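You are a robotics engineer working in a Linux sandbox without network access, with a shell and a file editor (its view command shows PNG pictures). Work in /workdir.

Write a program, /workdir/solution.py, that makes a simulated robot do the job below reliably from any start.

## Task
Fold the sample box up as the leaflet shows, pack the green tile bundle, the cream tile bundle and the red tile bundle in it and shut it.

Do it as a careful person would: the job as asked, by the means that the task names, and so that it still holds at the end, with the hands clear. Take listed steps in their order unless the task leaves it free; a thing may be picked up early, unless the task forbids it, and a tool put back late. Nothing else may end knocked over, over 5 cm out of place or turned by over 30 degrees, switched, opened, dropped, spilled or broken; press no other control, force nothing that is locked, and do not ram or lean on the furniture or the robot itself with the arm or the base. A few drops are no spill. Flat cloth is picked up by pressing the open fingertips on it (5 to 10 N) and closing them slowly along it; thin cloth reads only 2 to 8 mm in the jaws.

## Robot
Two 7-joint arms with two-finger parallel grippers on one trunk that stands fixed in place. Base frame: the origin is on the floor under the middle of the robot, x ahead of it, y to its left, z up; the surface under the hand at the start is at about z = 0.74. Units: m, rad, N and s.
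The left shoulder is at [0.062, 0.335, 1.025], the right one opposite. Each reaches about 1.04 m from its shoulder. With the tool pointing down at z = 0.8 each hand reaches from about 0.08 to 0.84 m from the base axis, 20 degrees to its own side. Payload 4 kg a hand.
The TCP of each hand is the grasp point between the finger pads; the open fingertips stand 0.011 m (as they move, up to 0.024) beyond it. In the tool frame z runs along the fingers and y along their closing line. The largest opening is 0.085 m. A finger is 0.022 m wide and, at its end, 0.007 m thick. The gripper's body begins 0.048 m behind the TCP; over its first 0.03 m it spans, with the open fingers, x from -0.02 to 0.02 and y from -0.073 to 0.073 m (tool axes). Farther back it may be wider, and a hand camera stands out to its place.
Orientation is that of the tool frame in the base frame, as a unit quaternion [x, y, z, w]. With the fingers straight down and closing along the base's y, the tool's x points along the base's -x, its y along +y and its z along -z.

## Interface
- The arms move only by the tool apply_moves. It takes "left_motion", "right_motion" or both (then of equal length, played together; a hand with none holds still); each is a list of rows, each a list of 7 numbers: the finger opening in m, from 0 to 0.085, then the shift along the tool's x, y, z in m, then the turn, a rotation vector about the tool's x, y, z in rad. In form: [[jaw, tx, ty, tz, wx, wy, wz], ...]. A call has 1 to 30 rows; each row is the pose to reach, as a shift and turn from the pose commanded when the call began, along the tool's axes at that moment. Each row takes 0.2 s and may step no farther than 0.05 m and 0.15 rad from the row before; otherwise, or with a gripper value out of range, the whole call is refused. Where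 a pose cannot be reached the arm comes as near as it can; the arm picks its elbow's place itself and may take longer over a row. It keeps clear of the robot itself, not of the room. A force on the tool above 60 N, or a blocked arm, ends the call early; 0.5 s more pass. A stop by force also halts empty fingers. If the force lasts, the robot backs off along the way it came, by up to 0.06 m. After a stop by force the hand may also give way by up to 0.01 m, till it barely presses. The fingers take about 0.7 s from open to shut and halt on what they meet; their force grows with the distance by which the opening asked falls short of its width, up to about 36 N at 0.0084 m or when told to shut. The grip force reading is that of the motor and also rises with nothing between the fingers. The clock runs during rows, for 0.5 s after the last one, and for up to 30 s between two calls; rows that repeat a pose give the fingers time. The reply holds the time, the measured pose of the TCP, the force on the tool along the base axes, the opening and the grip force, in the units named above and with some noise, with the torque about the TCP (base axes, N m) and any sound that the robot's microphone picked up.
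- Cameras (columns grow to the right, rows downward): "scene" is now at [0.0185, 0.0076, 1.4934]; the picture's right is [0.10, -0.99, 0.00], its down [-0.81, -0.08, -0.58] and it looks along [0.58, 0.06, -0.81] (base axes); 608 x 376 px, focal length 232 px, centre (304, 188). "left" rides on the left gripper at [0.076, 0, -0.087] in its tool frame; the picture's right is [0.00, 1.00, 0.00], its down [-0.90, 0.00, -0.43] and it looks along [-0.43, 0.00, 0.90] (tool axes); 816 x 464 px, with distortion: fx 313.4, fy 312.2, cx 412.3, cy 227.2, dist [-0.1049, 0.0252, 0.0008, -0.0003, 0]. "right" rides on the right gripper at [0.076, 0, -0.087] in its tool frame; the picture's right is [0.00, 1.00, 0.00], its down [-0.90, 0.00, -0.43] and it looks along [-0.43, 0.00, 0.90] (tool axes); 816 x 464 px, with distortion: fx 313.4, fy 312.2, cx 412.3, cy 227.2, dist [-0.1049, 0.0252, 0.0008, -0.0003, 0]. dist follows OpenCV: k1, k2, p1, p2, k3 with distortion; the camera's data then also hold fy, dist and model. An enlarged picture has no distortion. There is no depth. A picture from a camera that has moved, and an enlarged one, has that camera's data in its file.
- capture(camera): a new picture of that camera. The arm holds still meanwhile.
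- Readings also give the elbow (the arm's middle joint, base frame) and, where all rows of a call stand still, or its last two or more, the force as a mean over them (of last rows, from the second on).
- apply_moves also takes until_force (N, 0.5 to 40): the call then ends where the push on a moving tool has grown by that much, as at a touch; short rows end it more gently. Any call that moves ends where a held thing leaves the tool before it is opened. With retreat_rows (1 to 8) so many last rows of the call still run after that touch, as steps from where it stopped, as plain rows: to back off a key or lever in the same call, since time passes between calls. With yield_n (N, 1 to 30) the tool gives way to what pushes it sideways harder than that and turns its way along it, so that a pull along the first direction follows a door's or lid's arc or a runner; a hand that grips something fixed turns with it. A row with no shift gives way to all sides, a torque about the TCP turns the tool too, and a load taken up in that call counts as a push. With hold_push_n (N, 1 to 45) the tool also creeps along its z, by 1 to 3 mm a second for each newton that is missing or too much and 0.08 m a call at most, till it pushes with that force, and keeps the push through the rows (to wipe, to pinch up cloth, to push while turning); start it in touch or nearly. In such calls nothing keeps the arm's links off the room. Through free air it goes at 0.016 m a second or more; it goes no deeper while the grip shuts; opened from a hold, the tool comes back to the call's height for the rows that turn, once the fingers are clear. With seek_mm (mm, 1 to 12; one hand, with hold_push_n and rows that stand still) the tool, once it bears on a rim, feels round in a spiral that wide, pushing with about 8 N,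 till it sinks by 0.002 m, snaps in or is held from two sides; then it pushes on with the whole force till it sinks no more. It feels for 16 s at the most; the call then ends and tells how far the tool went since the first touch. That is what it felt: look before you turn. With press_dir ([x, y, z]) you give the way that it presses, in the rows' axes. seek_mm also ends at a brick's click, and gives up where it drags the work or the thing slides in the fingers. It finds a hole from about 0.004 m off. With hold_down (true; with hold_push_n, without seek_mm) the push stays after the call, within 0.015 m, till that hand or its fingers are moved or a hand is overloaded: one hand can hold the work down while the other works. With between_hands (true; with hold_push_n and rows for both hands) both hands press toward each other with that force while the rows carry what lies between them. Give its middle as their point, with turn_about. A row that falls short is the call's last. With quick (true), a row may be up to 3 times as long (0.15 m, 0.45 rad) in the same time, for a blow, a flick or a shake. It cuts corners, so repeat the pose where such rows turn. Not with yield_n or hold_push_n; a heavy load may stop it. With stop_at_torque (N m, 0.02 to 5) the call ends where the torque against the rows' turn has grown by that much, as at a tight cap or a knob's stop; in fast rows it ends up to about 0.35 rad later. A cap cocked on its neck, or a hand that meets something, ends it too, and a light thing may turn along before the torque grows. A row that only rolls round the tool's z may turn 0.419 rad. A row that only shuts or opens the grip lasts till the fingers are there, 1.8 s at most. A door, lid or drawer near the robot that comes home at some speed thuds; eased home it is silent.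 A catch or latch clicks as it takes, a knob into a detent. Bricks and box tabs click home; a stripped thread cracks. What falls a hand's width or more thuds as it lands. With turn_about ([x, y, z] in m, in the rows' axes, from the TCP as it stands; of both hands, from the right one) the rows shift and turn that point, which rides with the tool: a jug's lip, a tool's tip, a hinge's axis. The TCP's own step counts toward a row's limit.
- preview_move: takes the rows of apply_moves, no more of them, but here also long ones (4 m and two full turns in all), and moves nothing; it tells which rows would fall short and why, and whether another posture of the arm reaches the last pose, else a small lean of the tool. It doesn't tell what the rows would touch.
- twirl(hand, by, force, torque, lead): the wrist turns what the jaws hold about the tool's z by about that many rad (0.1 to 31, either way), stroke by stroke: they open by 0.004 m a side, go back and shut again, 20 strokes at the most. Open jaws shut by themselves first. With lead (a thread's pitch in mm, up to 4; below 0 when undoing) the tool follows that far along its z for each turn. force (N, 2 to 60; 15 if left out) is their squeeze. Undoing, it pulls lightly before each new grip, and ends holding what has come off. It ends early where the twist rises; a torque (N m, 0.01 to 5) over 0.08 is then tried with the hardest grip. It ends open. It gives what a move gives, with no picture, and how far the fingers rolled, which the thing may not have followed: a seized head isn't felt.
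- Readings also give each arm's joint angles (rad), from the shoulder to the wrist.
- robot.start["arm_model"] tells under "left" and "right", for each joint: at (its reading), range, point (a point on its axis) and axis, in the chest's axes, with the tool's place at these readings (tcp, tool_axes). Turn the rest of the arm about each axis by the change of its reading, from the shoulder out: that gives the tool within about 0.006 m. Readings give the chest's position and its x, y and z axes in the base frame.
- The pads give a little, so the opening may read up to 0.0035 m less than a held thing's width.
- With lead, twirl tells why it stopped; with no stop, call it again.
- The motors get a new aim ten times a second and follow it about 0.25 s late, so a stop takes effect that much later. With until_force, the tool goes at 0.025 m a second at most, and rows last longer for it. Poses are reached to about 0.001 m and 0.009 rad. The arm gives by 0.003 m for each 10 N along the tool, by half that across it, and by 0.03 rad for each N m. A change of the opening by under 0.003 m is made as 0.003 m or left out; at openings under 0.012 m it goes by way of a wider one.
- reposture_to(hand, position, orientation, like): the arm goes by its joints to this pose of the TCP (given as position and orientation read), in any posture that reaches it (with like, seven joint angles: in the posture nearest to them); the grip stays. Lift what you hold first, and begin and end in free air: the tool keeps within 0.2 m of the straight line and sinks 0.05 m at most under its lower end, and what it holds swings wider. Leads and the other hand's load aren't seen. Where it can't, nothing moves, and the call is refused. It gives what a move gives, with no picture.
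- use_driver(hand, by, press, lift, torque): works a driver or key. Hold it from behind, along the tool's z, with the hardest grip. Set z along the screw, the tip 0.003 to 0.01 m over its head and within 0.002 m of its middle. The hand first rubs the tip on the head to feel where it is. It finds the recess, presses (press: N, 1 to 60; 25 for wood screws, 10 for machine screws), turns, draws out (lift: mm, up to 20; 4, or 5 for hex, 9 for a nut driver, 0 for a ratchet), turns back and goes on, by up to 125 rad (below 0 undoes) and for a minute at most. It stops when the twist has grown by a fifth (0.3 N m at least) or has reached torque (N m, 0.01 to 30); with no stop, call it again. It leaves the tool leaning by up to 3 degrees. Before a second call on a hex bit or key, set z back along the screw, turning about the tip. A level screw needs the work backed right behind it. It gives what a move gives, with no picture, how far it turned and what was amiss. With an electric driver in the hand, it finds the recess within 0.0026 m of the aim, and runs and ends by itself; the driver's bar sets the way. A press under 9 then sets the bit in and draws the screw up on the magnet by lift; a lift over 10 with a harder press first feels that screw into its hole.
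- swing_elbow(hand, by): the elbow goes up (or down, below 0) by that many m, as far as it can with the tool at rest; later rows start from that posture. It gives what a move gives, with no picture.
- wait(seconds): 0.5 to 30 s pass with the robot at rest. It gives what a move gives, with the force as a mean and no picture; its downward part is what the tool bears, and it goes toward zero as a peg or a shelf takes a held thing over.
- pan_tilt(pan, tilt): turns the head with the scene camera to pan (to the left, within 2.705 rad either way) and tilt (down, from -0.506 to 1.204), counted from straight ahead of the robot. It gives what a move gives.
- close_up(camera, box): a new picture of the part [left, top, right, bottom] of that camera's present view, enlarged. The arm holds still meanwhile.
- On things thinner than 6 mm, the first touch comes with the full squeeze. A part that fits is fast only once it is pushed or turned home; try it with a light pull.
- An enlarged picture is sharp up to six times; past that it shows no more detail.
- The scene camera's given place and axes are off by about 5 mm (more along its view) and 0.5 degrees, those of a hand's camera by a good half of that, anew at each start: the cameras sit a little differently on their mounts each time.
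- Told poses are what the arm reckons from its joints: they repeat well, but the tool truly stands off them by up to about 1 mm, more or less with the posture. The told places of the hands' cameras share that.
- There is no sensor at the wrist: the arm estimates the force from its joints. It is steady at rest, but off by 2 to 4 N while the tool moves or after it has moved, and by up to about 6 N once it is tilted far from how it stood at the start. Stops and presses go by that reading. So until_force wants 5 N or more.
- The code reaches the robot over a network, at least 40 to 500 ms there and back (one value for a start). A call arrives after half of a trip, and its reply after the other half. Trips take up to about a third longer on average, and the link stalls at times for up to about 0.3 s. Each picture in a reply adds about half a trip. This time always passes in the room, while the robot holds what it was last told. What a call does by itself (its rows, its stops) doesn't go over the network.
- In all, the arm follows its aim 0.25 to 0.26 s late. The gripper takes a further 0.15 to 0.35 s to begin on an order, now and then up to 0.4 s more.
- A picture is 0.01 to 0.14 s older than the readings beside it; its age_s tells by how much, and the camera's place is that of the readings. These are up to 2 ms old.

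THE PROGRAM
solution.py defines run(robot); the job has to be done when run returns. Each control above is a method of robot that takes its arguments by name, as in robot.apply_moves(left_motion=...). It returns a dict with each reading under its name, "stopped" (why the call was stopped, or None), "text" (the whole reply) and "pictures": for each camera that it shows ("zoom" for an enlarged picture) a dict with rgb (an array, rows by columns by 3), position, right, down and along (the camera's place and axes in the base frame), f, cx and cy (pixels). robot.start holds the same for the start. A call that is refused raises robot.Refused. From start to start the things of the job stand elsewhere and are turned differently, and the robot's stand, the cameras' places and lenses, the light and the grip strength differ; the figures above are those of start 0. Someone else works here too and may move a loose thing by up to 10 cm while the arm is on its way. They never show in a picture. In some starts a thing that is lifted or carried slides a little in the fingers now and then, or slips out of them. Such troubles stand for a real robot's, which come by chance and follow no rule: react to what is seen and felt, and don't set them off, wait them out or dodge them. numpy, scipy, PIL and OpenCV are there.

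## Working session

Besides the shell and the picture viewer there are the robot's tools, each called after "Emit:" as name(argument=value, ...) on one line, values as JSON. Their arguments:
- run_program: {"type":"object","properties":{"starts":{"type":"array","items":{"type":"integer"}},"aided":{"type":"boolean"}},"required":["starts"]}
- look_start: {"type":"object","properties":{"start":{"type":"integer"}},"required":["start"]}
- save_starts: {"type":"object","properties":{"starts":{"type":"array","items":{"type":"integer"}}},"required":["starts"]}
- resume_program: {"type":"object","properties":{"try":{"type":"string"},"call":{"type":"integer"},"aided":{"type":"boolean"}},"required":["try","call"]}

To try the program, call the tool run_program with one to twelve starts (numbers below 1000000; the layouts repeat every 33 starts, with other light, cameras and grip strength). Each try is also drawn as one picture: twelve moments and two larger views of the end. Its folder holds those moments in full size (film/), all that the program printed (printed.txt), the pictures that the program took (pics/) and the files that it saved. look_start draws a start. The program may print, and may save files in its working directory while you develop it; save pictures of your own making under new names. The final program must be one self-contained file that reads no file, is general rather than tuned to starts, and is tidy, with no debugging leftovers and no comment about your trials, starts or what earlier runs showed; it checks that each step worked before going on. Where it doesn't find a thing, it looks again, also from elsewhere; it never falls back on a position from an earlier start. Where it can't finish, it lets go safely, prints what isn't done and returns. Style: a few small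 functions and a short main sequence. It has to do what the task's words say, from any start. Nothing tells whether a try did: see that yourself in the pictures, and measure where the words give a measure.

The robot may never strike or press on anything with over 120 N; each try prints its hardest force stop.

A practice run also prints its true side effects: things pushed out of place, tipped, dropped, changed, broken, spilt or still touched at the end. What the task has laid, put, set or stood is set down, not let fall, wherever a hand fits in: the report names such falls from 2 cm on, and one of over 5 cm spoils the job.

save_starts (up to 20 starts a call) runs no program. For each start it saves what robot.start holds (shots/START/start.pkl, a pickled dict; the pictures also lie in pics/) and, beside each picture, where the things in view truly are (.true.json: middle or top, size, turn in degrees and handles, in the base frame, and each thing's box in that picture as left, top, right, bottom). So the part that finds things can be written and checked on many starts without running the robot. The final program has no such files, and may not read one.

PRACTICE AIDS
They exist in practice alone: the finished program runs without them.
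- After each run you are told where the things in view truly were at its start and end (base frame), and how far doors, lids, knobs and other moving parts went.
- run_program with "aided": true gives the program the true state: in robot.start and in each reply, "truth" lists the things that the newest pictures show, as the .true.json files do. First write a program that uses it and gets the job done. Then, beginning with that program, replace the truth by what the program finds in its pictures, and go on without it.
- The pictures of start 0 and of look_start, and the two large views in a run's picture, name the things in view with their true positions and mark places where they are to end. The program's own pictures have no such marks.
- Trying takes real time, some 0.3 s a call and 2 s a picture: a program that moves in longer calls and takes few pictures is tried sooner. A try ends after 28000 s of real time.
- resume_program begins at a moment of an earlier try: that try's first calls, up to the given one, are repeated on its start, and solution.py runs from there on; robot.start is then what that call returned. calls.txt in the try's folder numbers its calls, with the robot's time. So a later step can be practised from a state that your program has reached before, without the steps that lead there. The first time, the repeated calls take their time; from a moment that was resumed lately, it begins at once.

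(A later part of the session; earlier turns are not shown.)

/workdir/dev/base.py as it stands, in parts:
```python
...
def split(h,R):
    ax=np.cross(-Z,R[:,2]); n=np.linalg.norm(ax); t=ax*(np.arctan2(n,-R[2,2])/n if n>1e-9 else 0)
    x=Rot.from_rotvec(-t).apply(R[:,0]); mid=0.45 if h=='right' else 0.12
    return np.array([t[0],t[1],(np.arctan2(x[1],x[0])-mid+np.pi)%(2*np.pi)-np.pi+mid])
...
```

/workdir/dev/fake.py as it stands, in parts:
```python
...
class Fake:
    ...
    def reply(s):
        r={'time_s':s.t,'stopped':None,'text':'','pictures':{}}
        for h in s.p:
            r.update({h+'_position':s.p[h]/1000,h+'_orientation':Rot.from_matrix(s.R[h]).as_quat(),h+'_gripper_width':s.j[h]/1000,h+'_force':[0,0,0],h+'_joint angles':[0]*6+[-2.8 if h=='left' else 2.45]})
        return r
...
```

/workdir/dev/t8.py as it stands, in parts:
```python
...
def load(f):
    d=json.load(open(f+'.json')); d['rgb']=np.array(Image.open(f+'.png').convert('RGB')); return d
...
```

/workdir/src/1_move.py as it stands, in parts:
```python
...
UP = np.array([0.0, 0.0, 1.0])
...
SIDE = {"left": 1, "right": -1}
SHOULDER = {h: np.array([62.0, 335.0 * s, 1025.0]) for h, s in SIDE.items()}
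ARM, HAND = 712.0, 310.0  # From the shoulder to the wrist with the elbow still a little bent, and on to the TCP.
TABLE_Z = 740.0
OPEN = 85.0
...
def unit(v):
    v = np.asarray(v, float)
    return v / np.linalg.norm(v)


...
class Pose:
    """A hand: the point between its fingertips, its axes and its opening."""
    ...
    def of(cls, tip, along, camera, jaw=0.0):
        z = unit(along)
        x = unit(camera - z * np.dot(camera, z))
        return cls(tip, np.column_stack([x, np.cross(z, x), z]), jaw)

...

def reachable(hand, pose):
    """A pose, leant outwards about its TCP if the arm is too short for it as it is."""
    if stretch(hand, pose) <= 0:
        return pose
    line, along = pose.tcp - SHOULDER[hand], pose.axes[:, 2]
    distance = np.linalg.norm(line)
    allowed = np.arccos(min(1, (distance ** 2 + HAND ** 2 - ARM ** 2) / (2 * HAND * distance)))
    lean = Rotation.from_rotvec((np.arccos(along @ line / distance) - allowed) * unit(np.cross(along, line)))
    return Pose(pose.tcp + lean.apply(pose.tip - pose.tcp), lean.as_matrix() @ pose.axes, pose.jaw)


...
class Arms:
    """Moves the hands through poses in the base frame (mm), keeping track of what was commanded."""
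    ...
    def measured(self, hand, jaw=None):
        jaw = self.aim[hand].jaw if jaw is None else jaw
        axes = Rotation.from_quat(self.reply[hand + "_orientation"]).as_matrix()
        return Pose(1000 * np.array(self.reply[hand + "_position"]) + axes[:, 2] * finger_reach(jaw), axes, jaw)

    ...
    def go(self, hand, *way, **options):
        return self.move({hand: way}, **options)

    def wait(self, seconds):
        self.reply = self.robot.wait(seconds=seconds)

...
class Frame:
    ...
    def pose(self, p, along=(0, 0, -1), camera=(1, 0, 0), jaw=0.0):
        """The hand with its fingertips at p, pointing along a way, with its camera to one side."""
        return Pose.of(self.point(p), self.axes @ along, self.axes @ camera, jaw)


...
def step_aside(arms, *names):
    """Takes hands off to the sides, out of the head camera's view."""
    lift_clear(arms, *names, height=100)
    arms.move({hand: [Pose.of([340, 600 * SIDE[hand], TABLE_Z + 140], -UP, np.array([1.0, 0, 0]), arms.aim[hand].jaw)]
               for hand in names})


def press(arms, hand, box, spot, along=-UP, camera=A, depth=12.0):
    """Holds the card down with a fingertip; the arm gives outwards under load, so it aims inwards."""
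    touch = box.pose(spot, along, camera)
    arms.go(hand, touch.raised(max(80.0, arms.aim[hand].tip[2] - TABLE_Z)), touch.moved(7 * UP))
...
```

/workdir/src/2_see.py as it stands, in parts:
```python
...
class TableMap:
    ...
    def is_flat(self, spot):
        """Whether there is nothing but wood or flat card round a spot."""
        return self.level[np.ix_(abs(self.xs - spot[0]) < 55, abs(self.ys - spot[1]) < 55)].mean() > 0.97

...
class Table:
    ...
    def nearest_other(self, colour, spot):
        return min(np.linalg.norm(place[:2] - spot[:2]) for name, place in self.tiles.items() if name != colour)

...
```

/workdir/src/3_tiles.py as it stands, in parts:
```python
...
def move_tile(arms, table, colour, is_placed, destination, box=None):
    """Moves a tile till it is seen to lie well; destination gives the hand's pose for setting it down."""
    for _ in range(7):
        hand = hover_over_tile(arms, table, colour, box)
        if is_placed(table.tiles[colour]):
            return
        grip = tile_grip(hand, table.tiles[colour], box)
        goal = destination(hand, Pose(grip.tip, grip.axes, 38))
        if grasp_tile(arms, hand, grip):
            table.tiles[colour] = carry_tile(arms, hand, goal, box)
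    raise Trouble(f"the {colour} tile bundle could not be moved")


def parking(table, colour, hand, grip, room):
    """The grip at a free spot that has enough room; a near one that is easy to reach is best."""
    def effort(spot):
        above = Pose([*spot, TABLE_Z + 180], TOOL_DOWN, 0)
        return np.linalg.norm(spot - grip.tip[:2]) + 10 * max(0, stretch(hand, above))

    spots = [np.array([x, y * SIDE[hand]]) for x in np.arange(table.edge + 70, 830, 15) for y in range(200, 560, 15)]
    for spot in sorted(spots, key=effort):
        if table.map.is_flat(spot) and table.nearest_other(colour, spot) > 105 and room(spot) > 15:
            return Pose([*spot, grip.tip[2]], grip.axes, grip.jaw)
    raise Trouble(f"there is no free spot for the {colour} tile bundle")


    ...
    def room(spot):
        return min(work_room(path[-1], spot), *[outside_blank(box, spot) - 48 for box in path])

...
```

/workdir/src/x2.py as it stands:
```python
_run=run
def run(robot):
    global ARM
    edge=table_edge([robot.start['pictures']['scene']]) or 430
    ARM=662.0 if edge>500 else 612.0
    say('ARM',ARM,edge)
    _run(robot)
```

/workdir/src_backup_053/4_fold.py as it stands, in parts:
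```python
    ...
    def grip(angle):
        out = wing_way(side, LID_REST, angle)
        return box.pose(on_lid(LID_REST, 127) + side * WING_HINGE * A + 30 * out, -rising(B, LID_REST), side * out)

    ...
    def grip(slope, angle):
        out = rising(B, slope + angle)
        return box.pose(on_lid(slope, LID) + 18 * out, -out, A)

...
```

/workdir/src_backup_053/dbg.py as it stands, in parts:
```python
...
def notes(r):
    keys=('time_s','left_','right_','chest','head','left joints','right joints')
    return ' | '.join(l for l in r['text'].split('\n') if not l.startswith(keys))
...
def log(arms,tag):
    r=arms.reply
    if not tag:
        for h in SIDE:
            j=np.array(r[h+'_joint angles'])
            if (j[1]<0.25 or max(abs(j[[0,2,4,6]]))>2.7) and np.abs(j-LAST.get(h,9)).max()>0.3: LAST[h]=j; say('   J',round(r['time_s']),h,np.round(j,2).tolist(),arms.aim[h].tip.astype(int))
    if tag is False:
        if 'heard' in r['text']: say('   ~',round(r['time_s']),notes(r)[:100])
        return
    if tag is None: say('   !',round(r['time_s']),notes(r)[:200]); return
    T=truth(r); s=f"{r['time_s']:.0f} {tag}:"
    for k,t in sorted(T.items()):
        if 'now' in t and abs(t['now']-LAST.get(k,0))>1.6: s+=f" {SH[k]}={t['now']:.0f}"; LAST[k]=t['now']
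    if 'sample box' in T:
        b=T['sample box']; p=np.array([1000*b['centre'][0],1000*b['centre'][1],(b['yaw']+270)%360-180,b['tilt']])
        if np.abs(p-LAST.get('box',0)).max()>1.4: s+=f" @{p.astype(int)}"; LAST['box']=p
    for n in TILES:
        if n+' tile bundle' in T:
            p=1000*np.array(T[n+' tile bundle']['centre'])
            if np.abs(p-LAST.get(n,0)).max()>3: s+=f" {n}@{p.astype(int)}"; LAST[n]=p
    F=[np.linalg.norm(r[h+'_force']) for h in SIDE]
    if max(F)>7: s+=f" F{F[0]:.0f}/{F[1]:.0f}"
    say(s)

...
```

Emit:
run_program(starts=[21,64,2], aided=true)

```text
start 21: the program ran to its end; ended at 702 s after 281 calls; force stops 0; side effects: none; picture: runs/057_start21/film.png
truly, at the start (base frame, m): sample box middle [0.599, -0.023, 0.741], turned 12.0 degrees; green tile bundle middle [0.838, 0.146, 0.749], turned -32.0 degrees; sample box inside top [0.599, -0.022, 0.743], turned 12.0 degrees; cream tile bundle middle [0.682, 0.302, 0.749], turned 116.0 degrees; red tile bundle middle [0.767, -0.494, 0.749], turned 28.0 degrees; sample box lid middle [0.555, 0.191, 0.741], turned to 0.0 degrees (shut 90.0, open 0.0); sample box left lid wing middle [0.459, 0.175, 0.741], turned to 0.0 degrees (shut 90.0, open 0.0); sample box back wall middle [0.576, 0.086, 0.741], turned to -0.0 degrees (shut 90.0, open 0.0); sample box left back ear middle [0.472, 0.064, 0.741], turned to 0.0 degrees (shut 90.0, open 0.0); sample box lid flap middle [0.534, 0.291, 0.741], turned to 0.0 degrees (shut 90.0, open 0.0); sample box right lid wing middle [0.649, 0.214, 0.741], turned to 0.0 degrees (shut 90.0, open 0.0); sample box right back ear middle [0.681, 0.108, 0.741], turned to 0.0 degrees (shut 90.0, open 0.0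); sample box left front ear middle [0.517, -0.155, 0.741], turned to -0.0 degrees (shut 90.0, open 0.0); sample box left side middle [0.494, -0.045, 0.741], turned to -0.0 degrees (shut 90.0, open 0.0); sample box right side middle [0.704, -0.002, 0.741], turned to -0.0 degrees (shut 90.0, open 0.0); sample box front wall middle [0.622, -0.133, 0.741], turned to -0.0 degrees (shut 90.0, open 0.0)
truly, at the end (base frame, m): sample box middle [0.515, -0.069, 0.741], turned 0.0 degrees; green tile bundle middle [0.55, -0.094, 0.752], turned -1.0 degrees; sample box inside top [0.515, -0.068, 0.743], turned 0.0 degrees; cream tile bundle middle [0.488, -0.092, 0.752], turned 90.0 degrees
truly, parts that move: sample box lid turns from 90 (shut) to 0 (open) degrees: 0 at the start, -9.1 to 93.8 on the way, 93.8 at the end; sample box left lid wing turns from 90 (shut) to 0 (open) degrees: 0 at the start, -0.4 to 161.4 on the way, 94.5 at the end; sample box back wall turns from 90 (shut) to 0 (open) degrees: -0 at the start, -1.8 to 90.5 on the way, 87.7 at the end; sample box left back ear turns from 90 (shut) to 0 (open) degrees: 0 at the start, -28 to 145.1 on the way, 89.4 at the end; sample box lid flap turns from 90 (shut) to 0 (open) degrees: 0 at the start, 0 to 103.5 on the way, 86 at the end; sample box right lid wing turns from 90 (shut) to 0 (open) degrees: 0 at the start, 0 to 158.6 on the way, 94.1 at the end; sample box right back ear turns from 90 (shut) to 0 (open) degrees: 0 at the start, -27.9 to 146.2 on the way, 89.6 at the end; sample box left front ear turns from 90 (shut) to 0 (open) degrees: -0 at the start, -28.1 to 144.3 on the way, 89.6 at the end
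The box is folded, packed and shut.

start 64: the program ran to its end; ended at 220 s after 108 calls; force stops 0; side effects: none; picture: runs/057_start64/film.png
truly, at the start (base frame, m): sample box middle [0.683, 0.217, 0.741], turned 166.0 degrees; green tile bundle middle [0.722, 0.506, 0.749], turned 153.0 degrees; sample box inside top [0.682, 0.216, 0.743], turned 166.0 degrees; cream tile bundle middle [0.819, 0.421, 0.749], turned 20.0 degrees; red tile bundle middle [0.915, -0.238, 0.749], turned 180.0 degrees; sample box right lid wing middle [0.535, 0.024, 0.741], turned to 0.0 degrees (shut 90.0, open 0.0); sample box lid flap middle [0.605, -0.095, 0.741], turned to 0.0 degrees (shut 90.0, open 0.0); sample box lid middle [0.63, 0.004, 0.741], turned to 0.0 degrees (shut 90.0, open 0.0); sample box right side middle [0.579, 0.243, 0.741], turned to -0.0 degrees (shut 90.0, open 0.0); sample box right front ear middle [0.606, 0.352, 0.741], turned to -0.0 degrees (shut 90.0, open 0.0); sample box right back ear middle [0.552, 0.134, 0.741], turned to 0.0 degrees (shut 90.0, open 0.0); sample box back wall middle [0.656, 0.108, 0.741], turned to -0.0 degrees (shut 90.0, open 0.0); sample box left lid wing middle [0.723, -0.022, 0.741], turned to 0.0 degrees (shut 90.0, open 0.0); sample box front wall middle [0.71, 0.326, 0.741], turned to -0.0 degrees (shut 90.0, open 0.0); sample box wall top middle [0.717, 0.354, 0.741], turned to -0.0 degrees (shut 90.0, open 0.0); sample box inner wall middle [0.724, 0.382, 0.741], turned to -0.0 degrees (shut 90.0, open 0.0)
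truly, at the end (base frame, m): sample box middle [0.626, 0.072, 0.742], turned 179.0 degrees; green tile bundle middle [0.722, 0.506, 0.749], turned 153.0 degrees; sample box inside top [0.626, 0.07, 0.743], turned 179.0 degrees; cream tile bundle middle [0.644, 0.502, 0.749], turned 20.0 degrees; red tile bundle middle [0.915, -0.238, 0.749], turned 180.0 degrees; sample box left front ear middle [0.694, 0.178, 0.769], turned to 36.1 degrees (shut 90.0, open 0.0); sample box left side middle [0.71, 0.07, 0.767], turned to 84.2 degrees (shut 90.0, open 0.0); sample box left back ear middle [0.709, -0.041, 0.767], turned to -1.0 degrees (shut 90.0, open 0.0); sample box front wall middle [0.628, 0.184, 0.742], turned to -0.0 degrees (shut 90.0, open 0.0); sample box wall top middle [0.628, 0.213, 0.742], turned to 1.0 degrees (shut 90.0, open 0.0); sample box inner wall middle [0.628, 0.241, 0.743], turned to 1.1 degrees (shut 90.0, open 0.0); sample box right front ear middle [0.538, 0.185, 0.767], turned to -12.9 degrees (shut 90.0, open 0.0); sample box back wall middle [0.624, -0.04, 0.741], turned to 0.0 degrees (shut 90.0, open 0.0); sample box right side middle [0.543, 0.073, 0.767], turned to 86.5 degrees (shut 90.0, open 0.0); sample box right back ear middle [0.535, -0.038, 0.767], turned to -12.9 degrees (shut 90.0, open 0.0); sample box left lid wing middle [0.719, -0.152, 0.742], turned to 1.3 degrees (shut 90.0, open 0.0)
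truly, parts that move: sample box right lid wing turns from 90 (shut) to 0 (open) degrees: 0 at the start, 0 to 0.1 on the way, 0.1 at the end; sample box lid flap turns from 90 (shut) to 0 (open) degrees: 0 at the start, -0.1 to 0.1 on the way, 0 at the end; sample box lid turns from 90 (shut) to 0 (open) degrees: 0 at the start, -0.1 to 0.1 on the way, -0 at the end; sample box right side turns from 90 (shut) to 0 (open) degrees: -0 at the start, -0.2 to 146.2 on the way, 86.5 at the end; sample box right front ear turns from 90 (shut) to 0 (open) degrees: -0 at the start, -27.9 to -0 on the way, -12.9 at the end; sample box right back ear turns from 90 (shut) to 0 (open) degrees: 0 at the start, -27.8 to 0.1 on the way, -12.9 at the end; sample box back wall turns from 90 (shut) to 0 (open) degrees: -0 at the start, -0 to 13.6 on the way, 0 at the end; sample box left lid wing turns from 90 (shut) to 0 (open) degrees: 0 at the start, 0 to 1.3 on the way, 1.3 at the end
Stopped because an ear is caught and does not turn in. Not done: folding the box, packing the tile bundles, shutting the lid.

start 2: the program ran to its end; ended at 611 s after 249 calls; force stops 0; side effects: none; picture: runs/057_start2/film.png
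truly, at the start (base frame, m): sample box middle [0.612, 0.021, 0.741], turned 45.0 degrees; green tile bundle middle [0.724, 0.412, 0.749], turned -120.0 degrees; sample box inside top [0.61, 0.022, 0.743], turned 45.0 degrees; cream tile bundle middle [0.886, 0.205, 0.749], turned -5.0 degrees; red tile bundle middle [0.734, -0.358, 0.749], turned -16.0 degrees; sample box left front ear middle [0.615, -0.134, 0.741], turned to -0.0 degrees (shut 90.0, open 0.0); sample box left side middle [0.535, -0.054, 0.741], turned to 0.0 degrees (shut 90.0, open 0.0); sample box right lid wing middle [0.524, 0.248, 0.741], turned to 0.0 degrees (shut 90.0, open 0.0); sample box lid middle [0.457, 0.177, 0.741], turned to -0.0 degrees (shut 90.0, open 0.0); sample box lid flap middle [0.385, 0.25, 0.741], turned to -0.0 degrees (shut 90.0, open 0.0); sample box left back ear middle [0.457, 0.025, 0.741], turned to 0.0 degrees (shut 90.0, open 0.0); sample box right back ear middle [0.609, 0.176, 0.741], turned to 0.0 degrees (shut 90.0, open 0.0); sample box front wall middle [0.691, -0.059, 0.741], turned to -0.0 degrees (shut 90.0, open 0.0); sample box wall top middle [0.711, -0.079, 0.741], turned to -0.0 degrees (shut 90.0, open 0.0); sample box back wall middle [0.533, 0.101, 0.741], turned to -0.0 degrees (shut 90.0, open 0.0); sample box left lid wing middle [0.386, 0.111, 0.741], turned to 0.0 degrees (shut 90.0, open 0.0)
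truly, at the end (base frame, m): sample box middle [0.521, -0.07, 0.741], turned 0.0 degrees; cream tile bundle middle [0.501, -0.042, 0.752], turned -1.0 degrees; red tile bundle middle [0.734, -0.358, 0.749], turned -16.0 degrees; sample box left back ear middle [0.468, 0.014, 0.767], turned to 87.4 degrees (shut 90.0, open 0.0); sample box left side middle [0.44, -0.07, 0.767], turned to 90.1 degrees (shut 90.0, open 0.0); sample box wall top middle [0.522, -0.154, 0.793], turned to 86.6 degrees (shut 90.0, open 0.0); sample box back wall middle [0.521, 0.042, 0.743], turned to 3.8 degrees (shut 90.0, open 0.0); sample box front wall middle [0.522, -0.157, 0.767], turned to 89.4 degrees (shut 90.0, open 0.0); sample box left lid wing middle [0.446, 0.151, 0.769], turned to 96.7 degrees (shut 90.0, open 0.0); sample box lid middle [0.521, 0.149, 0.749], turned to -1.0 degrees (shut 90.0, open 0.0); sample box right lid wing middle [0.596, 0.152, 0.769], turned to 94.4 degrees (shut 90.0, open 0.0); sample box lid flap middle [0.52, 0.241, 0.771], turned to 55.4 degrees (shut 90.0, open 0.0)
truly, parts that move: sample box left front ear turns from 90 (shut) to 0 (open) degrees: -0 at the start, -27.9 to 146.4 on the way, 89.6 at the end; sample box left side turns from 90 (shut) to 0 (open) degrees: 0 at the start, 0 to 146.2 on the way, 90.1 at the end; sample box right lid wing turns from 90 (shut) to 0 (open) degrees: 0 at the start, 0 to 157.8 on the way, 94.4 at the end; sample box lid turns from 90 (shut) to 0 (open) degrees: -0 at the start, -2 to 11.9 on the way, -1 at the end; sample box lid flap turns from 90 (shut) to 0 (open) degrees: -0 at the start, -0 to 99.6 on the way, 55.4 at the end; sample box left back ear turns from 90 (shut) to 0 (open) degrees: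 0 at the start, -27.9 to 148.3 on the way, 87.4 at the end; sample box right back ear turns from 90 (shut) to 0 (open) degrees: 0 at the start, -27.9 to 144 on the way, 85.4 at the end; sample box front wall turns from 90 (shut) to 0 (open) degrees: -0 at the start, -0 to 90.6 on the way, 89.4 at the end
Stopped because the left hand can't reach its place. Not done: packing the tile bundles, shutting the lid.
```

```bash
cd /workdir; head -1 runs/057_start*/log.txt; tail -22 runs/057_start2/log.txt | cut -c1-260; echo; tail -12 runs/057_start64/log.txt | cut -c1-200; echo; sed -n '/survey.*None/,$p' runs/057_start21/log.txt | cut -c1-120
```

```text
==> runs/057_start2/log.txt <==
ARM 612.0 429.0

==> runs/057_start21/log.txt <==
ARM 612.0 433.0

==> runs/057_start64/log.txt <==
ARM 662.0 543.0
516 green [725.8 410.2   1. ] 0.40:
520 grasped 48.0:
528 green [621.5 409.2   1. ] 0.28: green@[621 412 749]
533 grasped 48.0:
   ! 535 stopped in row 6 (left hand): the held thing left the tool; the commanded pose is now the measured one
535 carry stopped 38.2:
539 green [620.8 408.8   1.2] 0.28:
544 grasped 48.0: green@[617 410 750]
   ! 546 stopped in row 9 (left hand): the held thing left the tool; the commanded pose is now the measured one
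546 carry stopped 38.2: green@[618 363 749]
550 green [620.6 361.    1.2] 0.26:
552 green [619.6 360.5   1.2] 0.25:
557 grasped 48.0:
570 green [552.8 -96.2   0. ] 0.40: green@[551 -95 752]
573 cream [887.5 203.8  -0.1] 0.22:
579 grasped 48.0:
591 cream [621.2 363.2  -0.1] 0.23: cream@[619 365 749]
596 grasped 48.0:
   J 601 left [1.25, 1.49, 1.89, 1.31, 1.57, -1.89, -3.06] [490 -92 773]
   ! 601 left hand out of reach, approached as far as the arm can: row 21 (row 21: joint 7 at its end (1 is at the shoulder); short by 0.004 m and 0.0 rad)
   ! 605 stopped in row 2 (left hand): the force on the tool changed by as much as was asked; the commanded pose now lies on the row's line, as far along as the tool got
   J 611 right [-0.42, 0.21, 0.44, 1.65, -0.09, 1.3, 0.88] [ 339 -600 1020]

   J 121 left [2.98, -1.28, 1.93, 1.25, 1.17, 1.34, -1.46] [622 120 749]
127 felt 4.9: F15/4
136 over: FW=0 RBE=-15 RFE=-15 RS=143 F16/14
152 side: RBE=-13 RFE=-13 RS=87 F16/1
166 over: LBE=-7 LFE=-7 LS=139 F17/14
182 side: LBE=-1 LFE=-1 LS=84 F17/2
   J 187 left [2.74, -1.16, 1.76, 1.3, 1.12, 1.51, -0.84] [623 230 850]
194 pinched side 2.9: LS=96 @[629  74 -92   0]
   J 196 left [2.8, -1.46, 1.71, 0.93, 1.14, 1.27, -0.55] [748 170 758]
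211 ear over 51: FW=-5 LFE=65 LS=94 WT=4 @[628  42 -86   1] F28/25
213 ear: BW=2 FW=-8 IW=3 @[627  72 -91   2]
   J 217 left [2.73, -1.08, 1.54, 0.92, 0.94, 1.61, -0.64] [ 678  185 1020]

498 survey edge 424.0 None {'green': array([852.2, 150. ,   1. ]), 'cream': array([593.2, 498. ,   0.4]), 'red': array([
503 green [835.5 145.5   1. ] 0.36:
509 grasped 48.0:
520 green [627.5 363.8   1. ] 0.28: green@[631 364 749]
525 grasped 48.0:
537 green [546.6 -96.5  -0. ] 0.39: green@[549 -94 752]
541 cream [593.2 498.    0.4] 0.23:
546 grasped 38.0: cream@[531 465 749]
550 cream [548.8 527.2   0.8] 0.01:
554 survey edge 424.0 None {'green': array([546.6, -96.5,  -0. ]), 'cream': array([533.2, 466. ,   0.4]), 'red': array([
556 cream [530.2 462.8   0.4] 0.22:
561 grasped 48.0:
574 cream [482.6 -93.8   0. ] 0.40: cream@[486 -92 752]
582 red [ 767.2 -496.8    0.5] 0.40:
587 grasped 48.0:
596 red [ 613.  -457.8    0.5] 0.29: red@[ 614 -455  749]
601 grasped 48.0:
614 red [514.4 -29.5   0. ] 0.33: red@[513 -26 752]
631 pinched wing 2.8: LW=95
652 lid raised:
660 lid up: LID=4
667 lid over: BW=90 LBE=90 LID=55 RBE=90 @[515 -71  90   0]
674 flap bent: BW=85 LID=70 FL=98
   ! 677 stopped in row 7 (left hand): the held thing left the tool; the commanded pose is now the measured one
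678 flap in: BW=86 LID=82 FL=104 F10/8
681 lid 85 short 1.3: LID=86 FL=92
683 lid 93 short 0.8: LID=93 FL=87
701 shut, slope -2.0: @[515 -69  90   0]
```

```bash
cd /workdir && echo 64; head -32 runs/057_start64/log.txt | cut -c1-130; echo 2; grep -nE "  J|survey|blank|slid" runs/057_start2/log.txt | cut -c1-130; ls runs/057_start2 | head -30; head -3 runs/057_start2/calls.txt
```

```text
64
ARM 662.0 543.0
   J 6 left [1.67, -0.49, 2.06, 1.97, 0.51, 0.99, 0.7] [356 552 908]
   J 7 left [1.71, -0.51, 2.29, 1.95, 0.49, 0.9, 0.32] [340 600 880]
7 survey edge 542.0 [699.3 215.7  -1.8] {'green': array([749. , 507. ,   1.1]), 'cream': array([841.2, 419.5,   0.3]), 'red': arra
   J 12 left [2.79, -1.02, 2.54, 1.14, 0.9, 0.81, -0.79] [805 406 828]
12 cream [817.8 419.5   0.4] 0.25:
13 cream [817.2 419.5   0.4] 0.27:
18 grasped 48.0:
   J 20 left [2.49, -0.83, 2.62, 1.8, 1.26, 0.39, -1.14] [642 500 771]
   J 26 left [2.43, -1.04, 2.21, 1.17, 0.8, 1.29, -0.51] [642 500 837]
26 cream [643.  501.    0.4] 0.21: cream@[644 502 749]
   J 29 left [1.52, -0.69, 1.9, 1.96, 0.76, 1.07, 0.04] [340 600 880]
29 survey edge 542.0 [698.9 216.1  -1.8] {'green': array([749. , 507. ,   1.1]), 'cream': array([643. , 501. ,   0.4]), 'red': arr
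   J 34 left [2.66, -1.24, 1.83, 0.92, 1.27, 1.16, 1.4] [843 352 867]
34 blank [680.8 209.4] -103.4 0.76 edge None:
   J 45 left [2.82, -1.26, 2.02, 1.29, 1.37, 1.07, 0.66] [738 223 741]
47 slid (1, -1) [652.   70.   -1.6]: @[659 135 -98   0]
50 blank [659.3 137.6] -97.7 0.78 edge 533.0:
   J 54 left [1.5, -0.72, 1.84, 1.94, 0.78, 1.12, 0.01] [340 600 880]
54 survey edge 533.0 [674.2 135.6  -1.7] {'green': array([749. , 507. ,   1.1]), 'cream': array([643. , 501. ,   0.4]), 'red': arr
   J 58 left [2.78, -1.22, 1.85, 0.93, 1.23, 1.3, 1.2] [800 285 866]
58 blank [660.  137.3] -97.7 0.74 edge 293.0:
   J 66 left [2.8, -1.26, 2.01, 1.33, 1.39, 1.07, 0.62] [729 223 741]
67 slid (1, -1) [643.   70.   -1.6]: @[627  52 -93   0]
70 blank [625.9  54.2] -92.5 0.73 edge 532.0:
78 slid (1, -1) [642.   70.   -1.6]: @[632  62 -90   0]
81 blank [631.7  64. ] -89.8 0.73 edge 532.0:
88 slid (1, 1) [622.   70.   -1.6]: @[622  71 -90   0]
90 blank [621.6  72.1] -90.3 0.74 edge 531.0:
   J 95 left [3.06, -1.34, 1.95, 0.94, 1.22, 1.29, -1.26] [728 115 749]
104 felt 3.9: F13/6
109 up: BW=14 FW=2 LFE=2 LS=54 RS=7 @[660  73 -93  56] F16/3
2
2:7 survey edge 429.0 [609.   14.7   2.4] {'green': array([730.5, 402.8,   1. ]), 'cream': array([881.5, 194. ,  -0.1]), 'red': ar
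3:13 blank [612.   20.3] 135.2 0.99 edge None:
4:29 slid (1, -1) [539.  -70.    1.6]: @[559 -33 103   0]
5:32 blank [560.1 -34. ] 103.2 1.00 edge 430.0:
6:43 slid (1, -1) [540.  -70.    1.6]: @[548 -52  93   0]
7:46 blank [548.  -53.3] 93.4 1.00 edge 431.0:
8:56 slid (1, -1) [541.  -70.    1.6]: @[541 -65  90   0]
9:58 blank [541.1 -65.7] 90.5 1.00 edge 430.0:
10:67 slid (1, 1) [520.  -70.    1.6]: @[519 -70  90   0]
11:69 blank [518.4 -71.3] 90.9 1.00 edge 431.0:
59:512 survey edge 431.0 None {'green': array([730.5, 402.8,   1. ]), 'cream': array([881.5, 194. ,  -0.1]), 'red': array([ 733.2,
78:   J 601 left [1.25, 1.49, 1.89, 1.31, 1.57, -1.89, -3.06] [490 -92 773]
81:   J 611 right [-0.42, 0.21, 0.44, 1.65, -0.09, 1.3, 0.88] [ 339 -600 1020]
calls.txt
film
film.png
log.txt
look_0007.3_scene.pkl
look_0013.4_left.pkl
look_0013.4_right.pkl
look_0031.9_left.pkl
look_0031.9_right.pkl
look_0046.2_left.pkl
look_0046.2_right.pkl
look_0058.2_left.pkl
look_0058.2_right.pkl
look_0069.3_left.pkl
look_0069.3_right.pkl
look_0511.6_scene.pkl
look_0515.5_left.pkl
look_0528.3_left.pkl
look_0538.7_left.pkl
look_0550.1_left.pkl
look_0552.0_left.pkl
look_0569.5_left.pkl
look_0572.9_left.pkl
look_0590.8_left.pkl
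pics
printed.txt
solution.py
1 1.4 s pan_tilt
2 5.9 s apply_moves
3 7.3 s apply_moves
```

View /workdir/runs/057_start2/film.png

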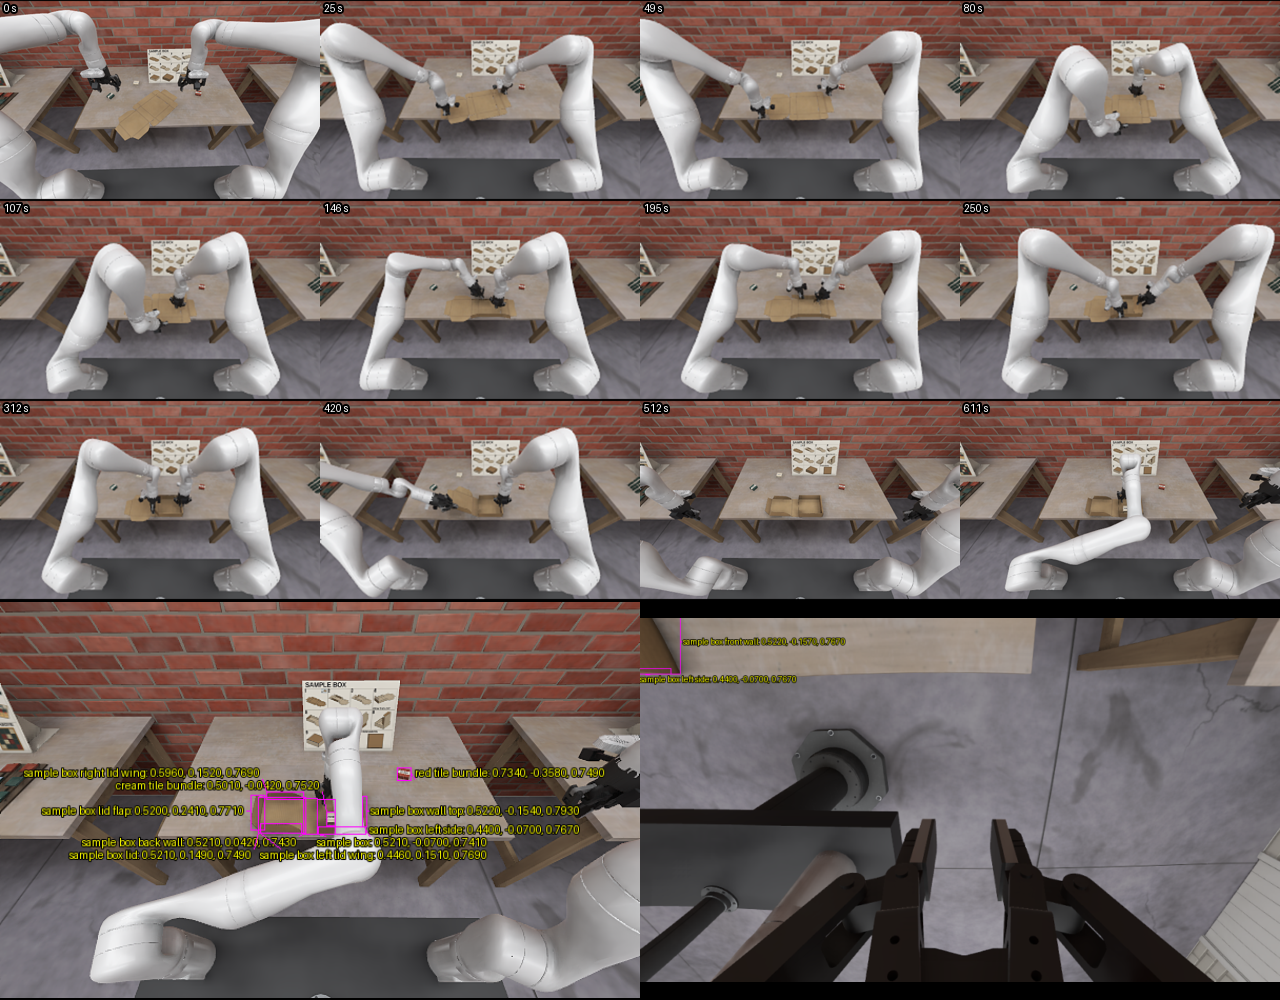

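Emit:
save_starts(starts=[64,31,26,30])

```text
shots/64: start.pkl, pics/000_scene.true.json, pics/000_right.true.json, pics/000_left.true.json
shots/31: start.pkl, pics/000_scene.true.json, pics/000_right.true.json, pics/000_left.true.json
shots/26: start.pkl, pics/000_scene.true.json, pics/000_right.true.json, pics/000_left.true.json
shots/30: start.pkl, pics/000_scene.true.json, pics/000_right.true.json, pics/000_left.true.json
```

```bash
cd /workdir && python - <<'E'
import pickle,glob,numpy as np
np.set_printoptions(precision=2,suppress=True,linewidth=200)
seen=set()
for f in sorted(glob.glob('shots/*/start.pkl'),key=lambda f:int(f.split('/')[1])):
    s=pickle.load(open(f,'rb')); n=int(f.split('/')[1])
    key=tuple(np.round(s['left_position'],2))
    if key in seen and n!=64: continue
    seen.add(key)
    print(n,*[f"{np.array(s[h+'_position'])} {np.array(s[h+'_joint angles'])[[0,1,2,6]]}" for h in('left','right')])
E
```

```text
0 [0.52 0.35 1.01] [ 0.42  0.44  0.71 -2.83] [ 0.53 -0.13  0.98] [ 0.03  0.61 -0.64  2.45]
1 [0.55 0.3  0.99] [-0.56  0.8  -1.26  2.48] [ 0.5  -0.22  1.06] [-0.31  0.49 -0.93  2.55]
2 [0.48 0.26 1.06] [-0.45  0.4  -0.91  2.68] [ 0.51 -0.19  1.02] [-0.19  0.53 -0.82  2.51]
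3 [0.46 0.28 1.02] [-0.68  0.52 -1.23  2.53] [ 0.53 -0.14  1.03] [ 0.01  0.57 -0.69  2.47]
4 [0.44 0.32 1.07] [-0.86  0.7  -1.68  2.37] [ 0.53 -0.1   0.98] [ 0.17  0.62 -0.51  2.47]
5 [0.53 0.34 1.05] [ 0.6   0.52  1.06 -2.7 ] [ 0.52 -0.14  1.03] [ 0.03  0.55 -0.62  2.51]
6 [0.47 0.28 1.02] [-0.67  0.53 -1.22  2.52] [ 0.45 -0.09  1.07] [ 0.37  0.38 -0.29  2.49]
7 [0.48 0.4  1.06] [ 0.58  0.43  1.13 -2.59] [ 0.53 -0.12  1.03] [ 0.04  0.59 -0.68  2.46]
8 [0.48 0.41 1.02] [ 0.26  0.34  0.64 -2.73] [ 0.38 -0.03  1.04] [ 0.69  0.32 -0.1   2.35]
9 [0.56 0.51 1.  ] [ 0.08  0.63  0.78 -2.46] [ 0.53 -0.1   0.98] [ 0.13  0.63 -0.58  2.43]
10 [0.56 0.4  1.  ] [ 0.32  0.57  0.78 -2.68] [ 0.46 -0.04  0.97] [ 0.44  0.52 -0.31  2.37]
11 [0.51 0.36 1.03] [ 0.39  0.41  0.68 -2.83] [ 0.45 -0.07  1.06] [ 0.35  0.41 -0.36  2.44]
12 [0.51 0.18 1.04] [-0.07  0.5  -0.66  2.57] [ 0.49 -0.23  0.99] [-0.42  0.56 -1.03  2.47]
13 [0.52 0.35 1.02] [ 0.52  0.47  0.89 -2.74] [ 0.46 -0.06  0.99] [ 0.36  0.48 -0.38  2.39]
14 [0.47 0.26 1.04] [-0.56  0.48 -1.1   2.58] [ 0.44 -0.13  1.06] [ 0.01  0.37 -0.69  2.43]
15 [0.53 0.13 0.98] [ 0.07  0.61 -0.6   2.46] [ 0.49 -0.22  1.02] [-0.43  0.59 -1.13  2.43]
16 [0.43 0.16 1.07] [-0.19  0.35 -0.87  2.45] [ 0.48 -0.25  1.05] [-0.59  0.61 -1.33  2.4 ]
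17 [0.44 0.33 1.08] [ 2.16 -0.72  1.33  2.35] [ 0.45 -0.09  1.03] [ 0.22  0.42 -0.5   2.41]
18 [0.49 0.24 1.03] [-0.27  0.4  -0.68  2.7 ] [ 0.45 -0.09  1.03] [ 0.21  0.43 -0.53  2.4 ]
19 [0.51 0.19 0.98] [-0.02  0.49 -0.5   2.62] [ 0.51 -0.19  0.98] [-0.22  0.57 -0.85  2.47]
26 [0.43 0.15 1.07] [-0.15  0.35 -0.85  2.44] [ 0.47 -0.27  1.06] [-0.65  0.58 -1.36  2.45]
30 [0.51 0.37 0.97] [-0.83  0.84 -1.45  2.48] [ 0.38 -0.01  0.99] [ 0.75  0.39 -0.06  2.33]
31 [0.46 0.4  1.04] [ 0.47  0.29  0.86 -2.72] [ 0.37 -0.04  1.02] [ 0.66  0.32 -0.12  2.36]
33 [0.5  0.34 0.98] [-0.62  0.53 -0.91  2.77] [ 0.44 -0.14  1.07] [-0.02  0.36 -0.72  2.45]
34 [0.5  0.21 1.06] [-0.04  0.39 -0.45  2.74] [ 0.5  -0.22  1.06] [-0.3   0.49 -0.9   2.56]
35 [0.48 0.25 1.01] [-0.3   0.4  -0.7   2.71] [ 0.51 -0.19  1.02] [-0.18  0.54 -0.81  2.5 ]
54 [0.54 0.27 1.  ] [-0.35  0.57 -0.81  2.67] [ 0.51 -0.2   1.04] [-0.25  0.52 -0.89  2.51]
56 [0.5  0.21 1.02] [-0.19  0.47 -0.71  2.6 ] [ 0.43 -0.17  1.07] [-0.15  0.31 -0.77  2.5 ]
64 [0.43 0.33 1.06] [ 2.14 -0.74  1.34  2.33] [ 0.45 -0.07  1.03] [ 0.31  0.43 -0.4   2.42]
66 [0.48 0.25 1.07] [-0.34  0.4  -0.81  2.68] [ 0.52 -0.15  0.99] [ 0.    0.57 -0.63  2.5 ]
67 [0.43 0.17 1.07] [-0.03  0.26 -0.56  2.6 ] [ 0.44 -0.15  1.08] [-0.02  0.32 -0.66  2.5 ]
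68 [0.56 0.28 0.98] [-0.52  0.85 -1.3   2.42] [ 0.51 -0.18  1.03] [-0.18  0.54 -0.84  2.49]
69 [0.54 0.31 0.98] [-0.49  0.61 -0.88  2.7 ] [ 0.52 -0.16  0.97] [-0.1   0.59 -0.75  2.45]
70 [0.48 0.39 1.  ] [ 0.61  0.46  1.13 -2.54] [ 0.46 -0.06  0.98] [ 0.35  0.48 -0.37  2.4 ]
71 [0.47 0.27 1.08] [-0.53  0.4  -1.01  2.68] [ 0.37 -0.05  1.04] [ 0.58  0.28 -0.19  2.36]
72 [0.46 0.29 1.08] [ 2.31 -0.77  1.36  2.27] [ 0.45 -0.1   1.04] [ 0.19  0.41 -0.52  2.42]
73 [0.46 0.3  1.02] [-0.7   0.48 -1.18  2.6 ] [ 0.46 -0.06  1.01] [ 0.36  0.47 -0.38  2.39]
74 [0.48 0.41 1.  ] [ 0.52  0.44  1.04 -2.56] [ 0.37 -0.04  1.02] [ 0.67  0.31 -0.11  2.36]
75 [0.47 0.45 1.02] [ 0.43  0.44  1.06 -2.46] [ 0.46 -0.06  0.98] [ 0.38  0.49 -0.35  2.39]
76 [0.48 0.37 1.06] [ 0.67  0.43  1.15 -2.65] [ 0.38 -0.03  1.05] [ 0.7   0.31 -0.08  2.36]
77 [0.5  0.31 1.02] [-0.68  0.63 -1.25  2.55] [ 0.37 -0.05  1.04] [ 0.59  0.29 -0.18  2.36]
78 [0.49 0.23 1.03] [-0.11  0.39 -0.51  2.73] [ 0.52 -0.17  1.02] [-0.14  0.56 -0.8   2.48]
79 [0.55 0.45 1.01] [ 0.25  0.57  0.85 -2.54] [ 0.53 -0.12  0.99] [ 0.11  0.6  -0.56  2.47]
80 [0.49 0.23 1.01] [-0.49  0.67 -1.27  2.34] [ 0.43 -0.15  1.07] [-0.14  0.35 -0.81  2.45]
81 [0.52 0.15 0.99] [-0.03  0.58 -0.68  2.47] [ 0.53 -0.34  1.01] [-0.67  0.68 -1.2   2.62]
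87 [0.49 0.23 0.99] [-0.23  0.47 -0.7   2.62] [ 0.51 -0.18  1.04] [-0.14  0.53 -0.79  2.51]
89 [0.55 0.3  0.98] [-0.55  0.78 -1.2   2.5 ] [ 0.52 -0.17  1.  ] [-0.13  0.58 -0.79  2.46]
```

```bash
cd /workdir && python - <<'E'
def sub(f,a,b):
    s=open(f).read(); assert s.count(a)==1,(f,a,s.count(a))
    open(f,'w').write(s.replace(a,b))
m='src/1_move.py'
sub(m,'''ARM, HAND = 712.0, 310.0  # From the shoulder to the wrist with the elbow still a little bent, and on to the TCP.
''','''UPPER_ARM, FOREARM, HAND = 421.0, 314.0, 310.0
ARM = 712.0  # From the shoulder to the wrist, with the elbow still a little bent.
ELBOW_UP = [-0.76, 0.45, 0.0, 2.0, 0.0, 0.7, 0.76]  # Joint angles of an arm that has stepped aside.
''')
sub(m,'''def reachable(hand, pose):''','''def wrist_bend(hand, pose):
    """How far the hand points down from the line of the forearm; a wrist that comes straight may flip over."""
    line, along = pose.tcp - HAND * pose.axes[:, 2] - SHOULDER[hand], pose.axes[:, 2]
    distance = np.linalg.norm(line)
    at_wrist = np.arccos(min(1, (distance ** 2 + FOREARM ** 2 - UPPER_ARM ** 2) / (2 * FOREARM * distance)))
    slope = np.arctan2(-along[2], along @ unit(line * [1, 1, 0]))
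    return np.degrees(slope - at_wrist + np.arcsin(line[2] / distance))


def reachable(hand, pose):''')
sub(m,'''    def wait(self, seconds):''','''    def unflip(self, hand):
        """Puts an arm whose shoulder or wrist is flipped over into its usual posture."""
        joints, aim = self.reply[hand + "_joint angles"], self.aim[hand]
        if min(joints[1], joints[5]) < 0:
            self.reply = self.robot.reposture_to(hand=hand, position=(aim.tcp / 1000).tolist(), like=ELBOW_UP,
                                                 orientation=Rotation.from_matrix(aim.axes).as_quat().tolist())
            log(self, f"unflipped {joints} {self.reply[hand + '_joint angles']} {notes(self.reply)}")

    def wait(self, seconds):''')
sub(m,'''               for hand in names})


def press(''','''               for hand in names})
    for hand in names:
        arms.unflip(hand)


def press(''')
t='src/3_tiles.py'
sub(t,'np.arange(table.edge + 70, 830, 15)','np.arange(table.edge + 70, 960, 15)')
sub(t,'''        if table.map.is_flat(spot) and table.nearest_other(colour, spot) > 105 and room(spot) > 15:
            return Pose([*spot, grip.tip[2]], grip.axes, grip.jaw)
''','''        goal = Pose([*spot, grip.tip[2]], grip.axes, grip.jaw)
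        if (wrist_bend(hand, goal) > 14 and table.map.is_flat(spot) and table.nearest_other(colour, spot) > 105
                and room(spot) > 15):
            return goal
''')
sub(t,'''setting it down."""
    for _ in range(7):''','''setting it down."""
    for _ in range(12):''')
sub('src/dbg.py',"(j[1]<0.25 or max(abs(j[[0,2,4,6]]))>2.7)","(j[1]<0.25 or j[5]<0.12 or abs(j[4])>1.5 or max(abs(j[[0,2,4,6]]))>2.7)")
open('src/x3.py','w').write('''
def run(robot):
    arms=Arms(robot)
    def J(t): print(t,round(arms.reply['time_s'],1),*[np.round(arms.reply[h+'_joint angles'],2).tolist() for h in SIDE],arms.measured('left').tip,arms.reply['stopped'])
    J('start')
    try:
        step_aside(arms,*SIDE); J('aside')
        print(notes(arms.reply)[:300])
        arms.go('left',Pose.of([500,300,TABLE_Z+140],-UP,A,OPEN)); J('moved')
    except robot.Refused as e: print('refused',e); J('ref')
''')
E
./build.sh x3.py
```

```text
1287 ../solution.py
```

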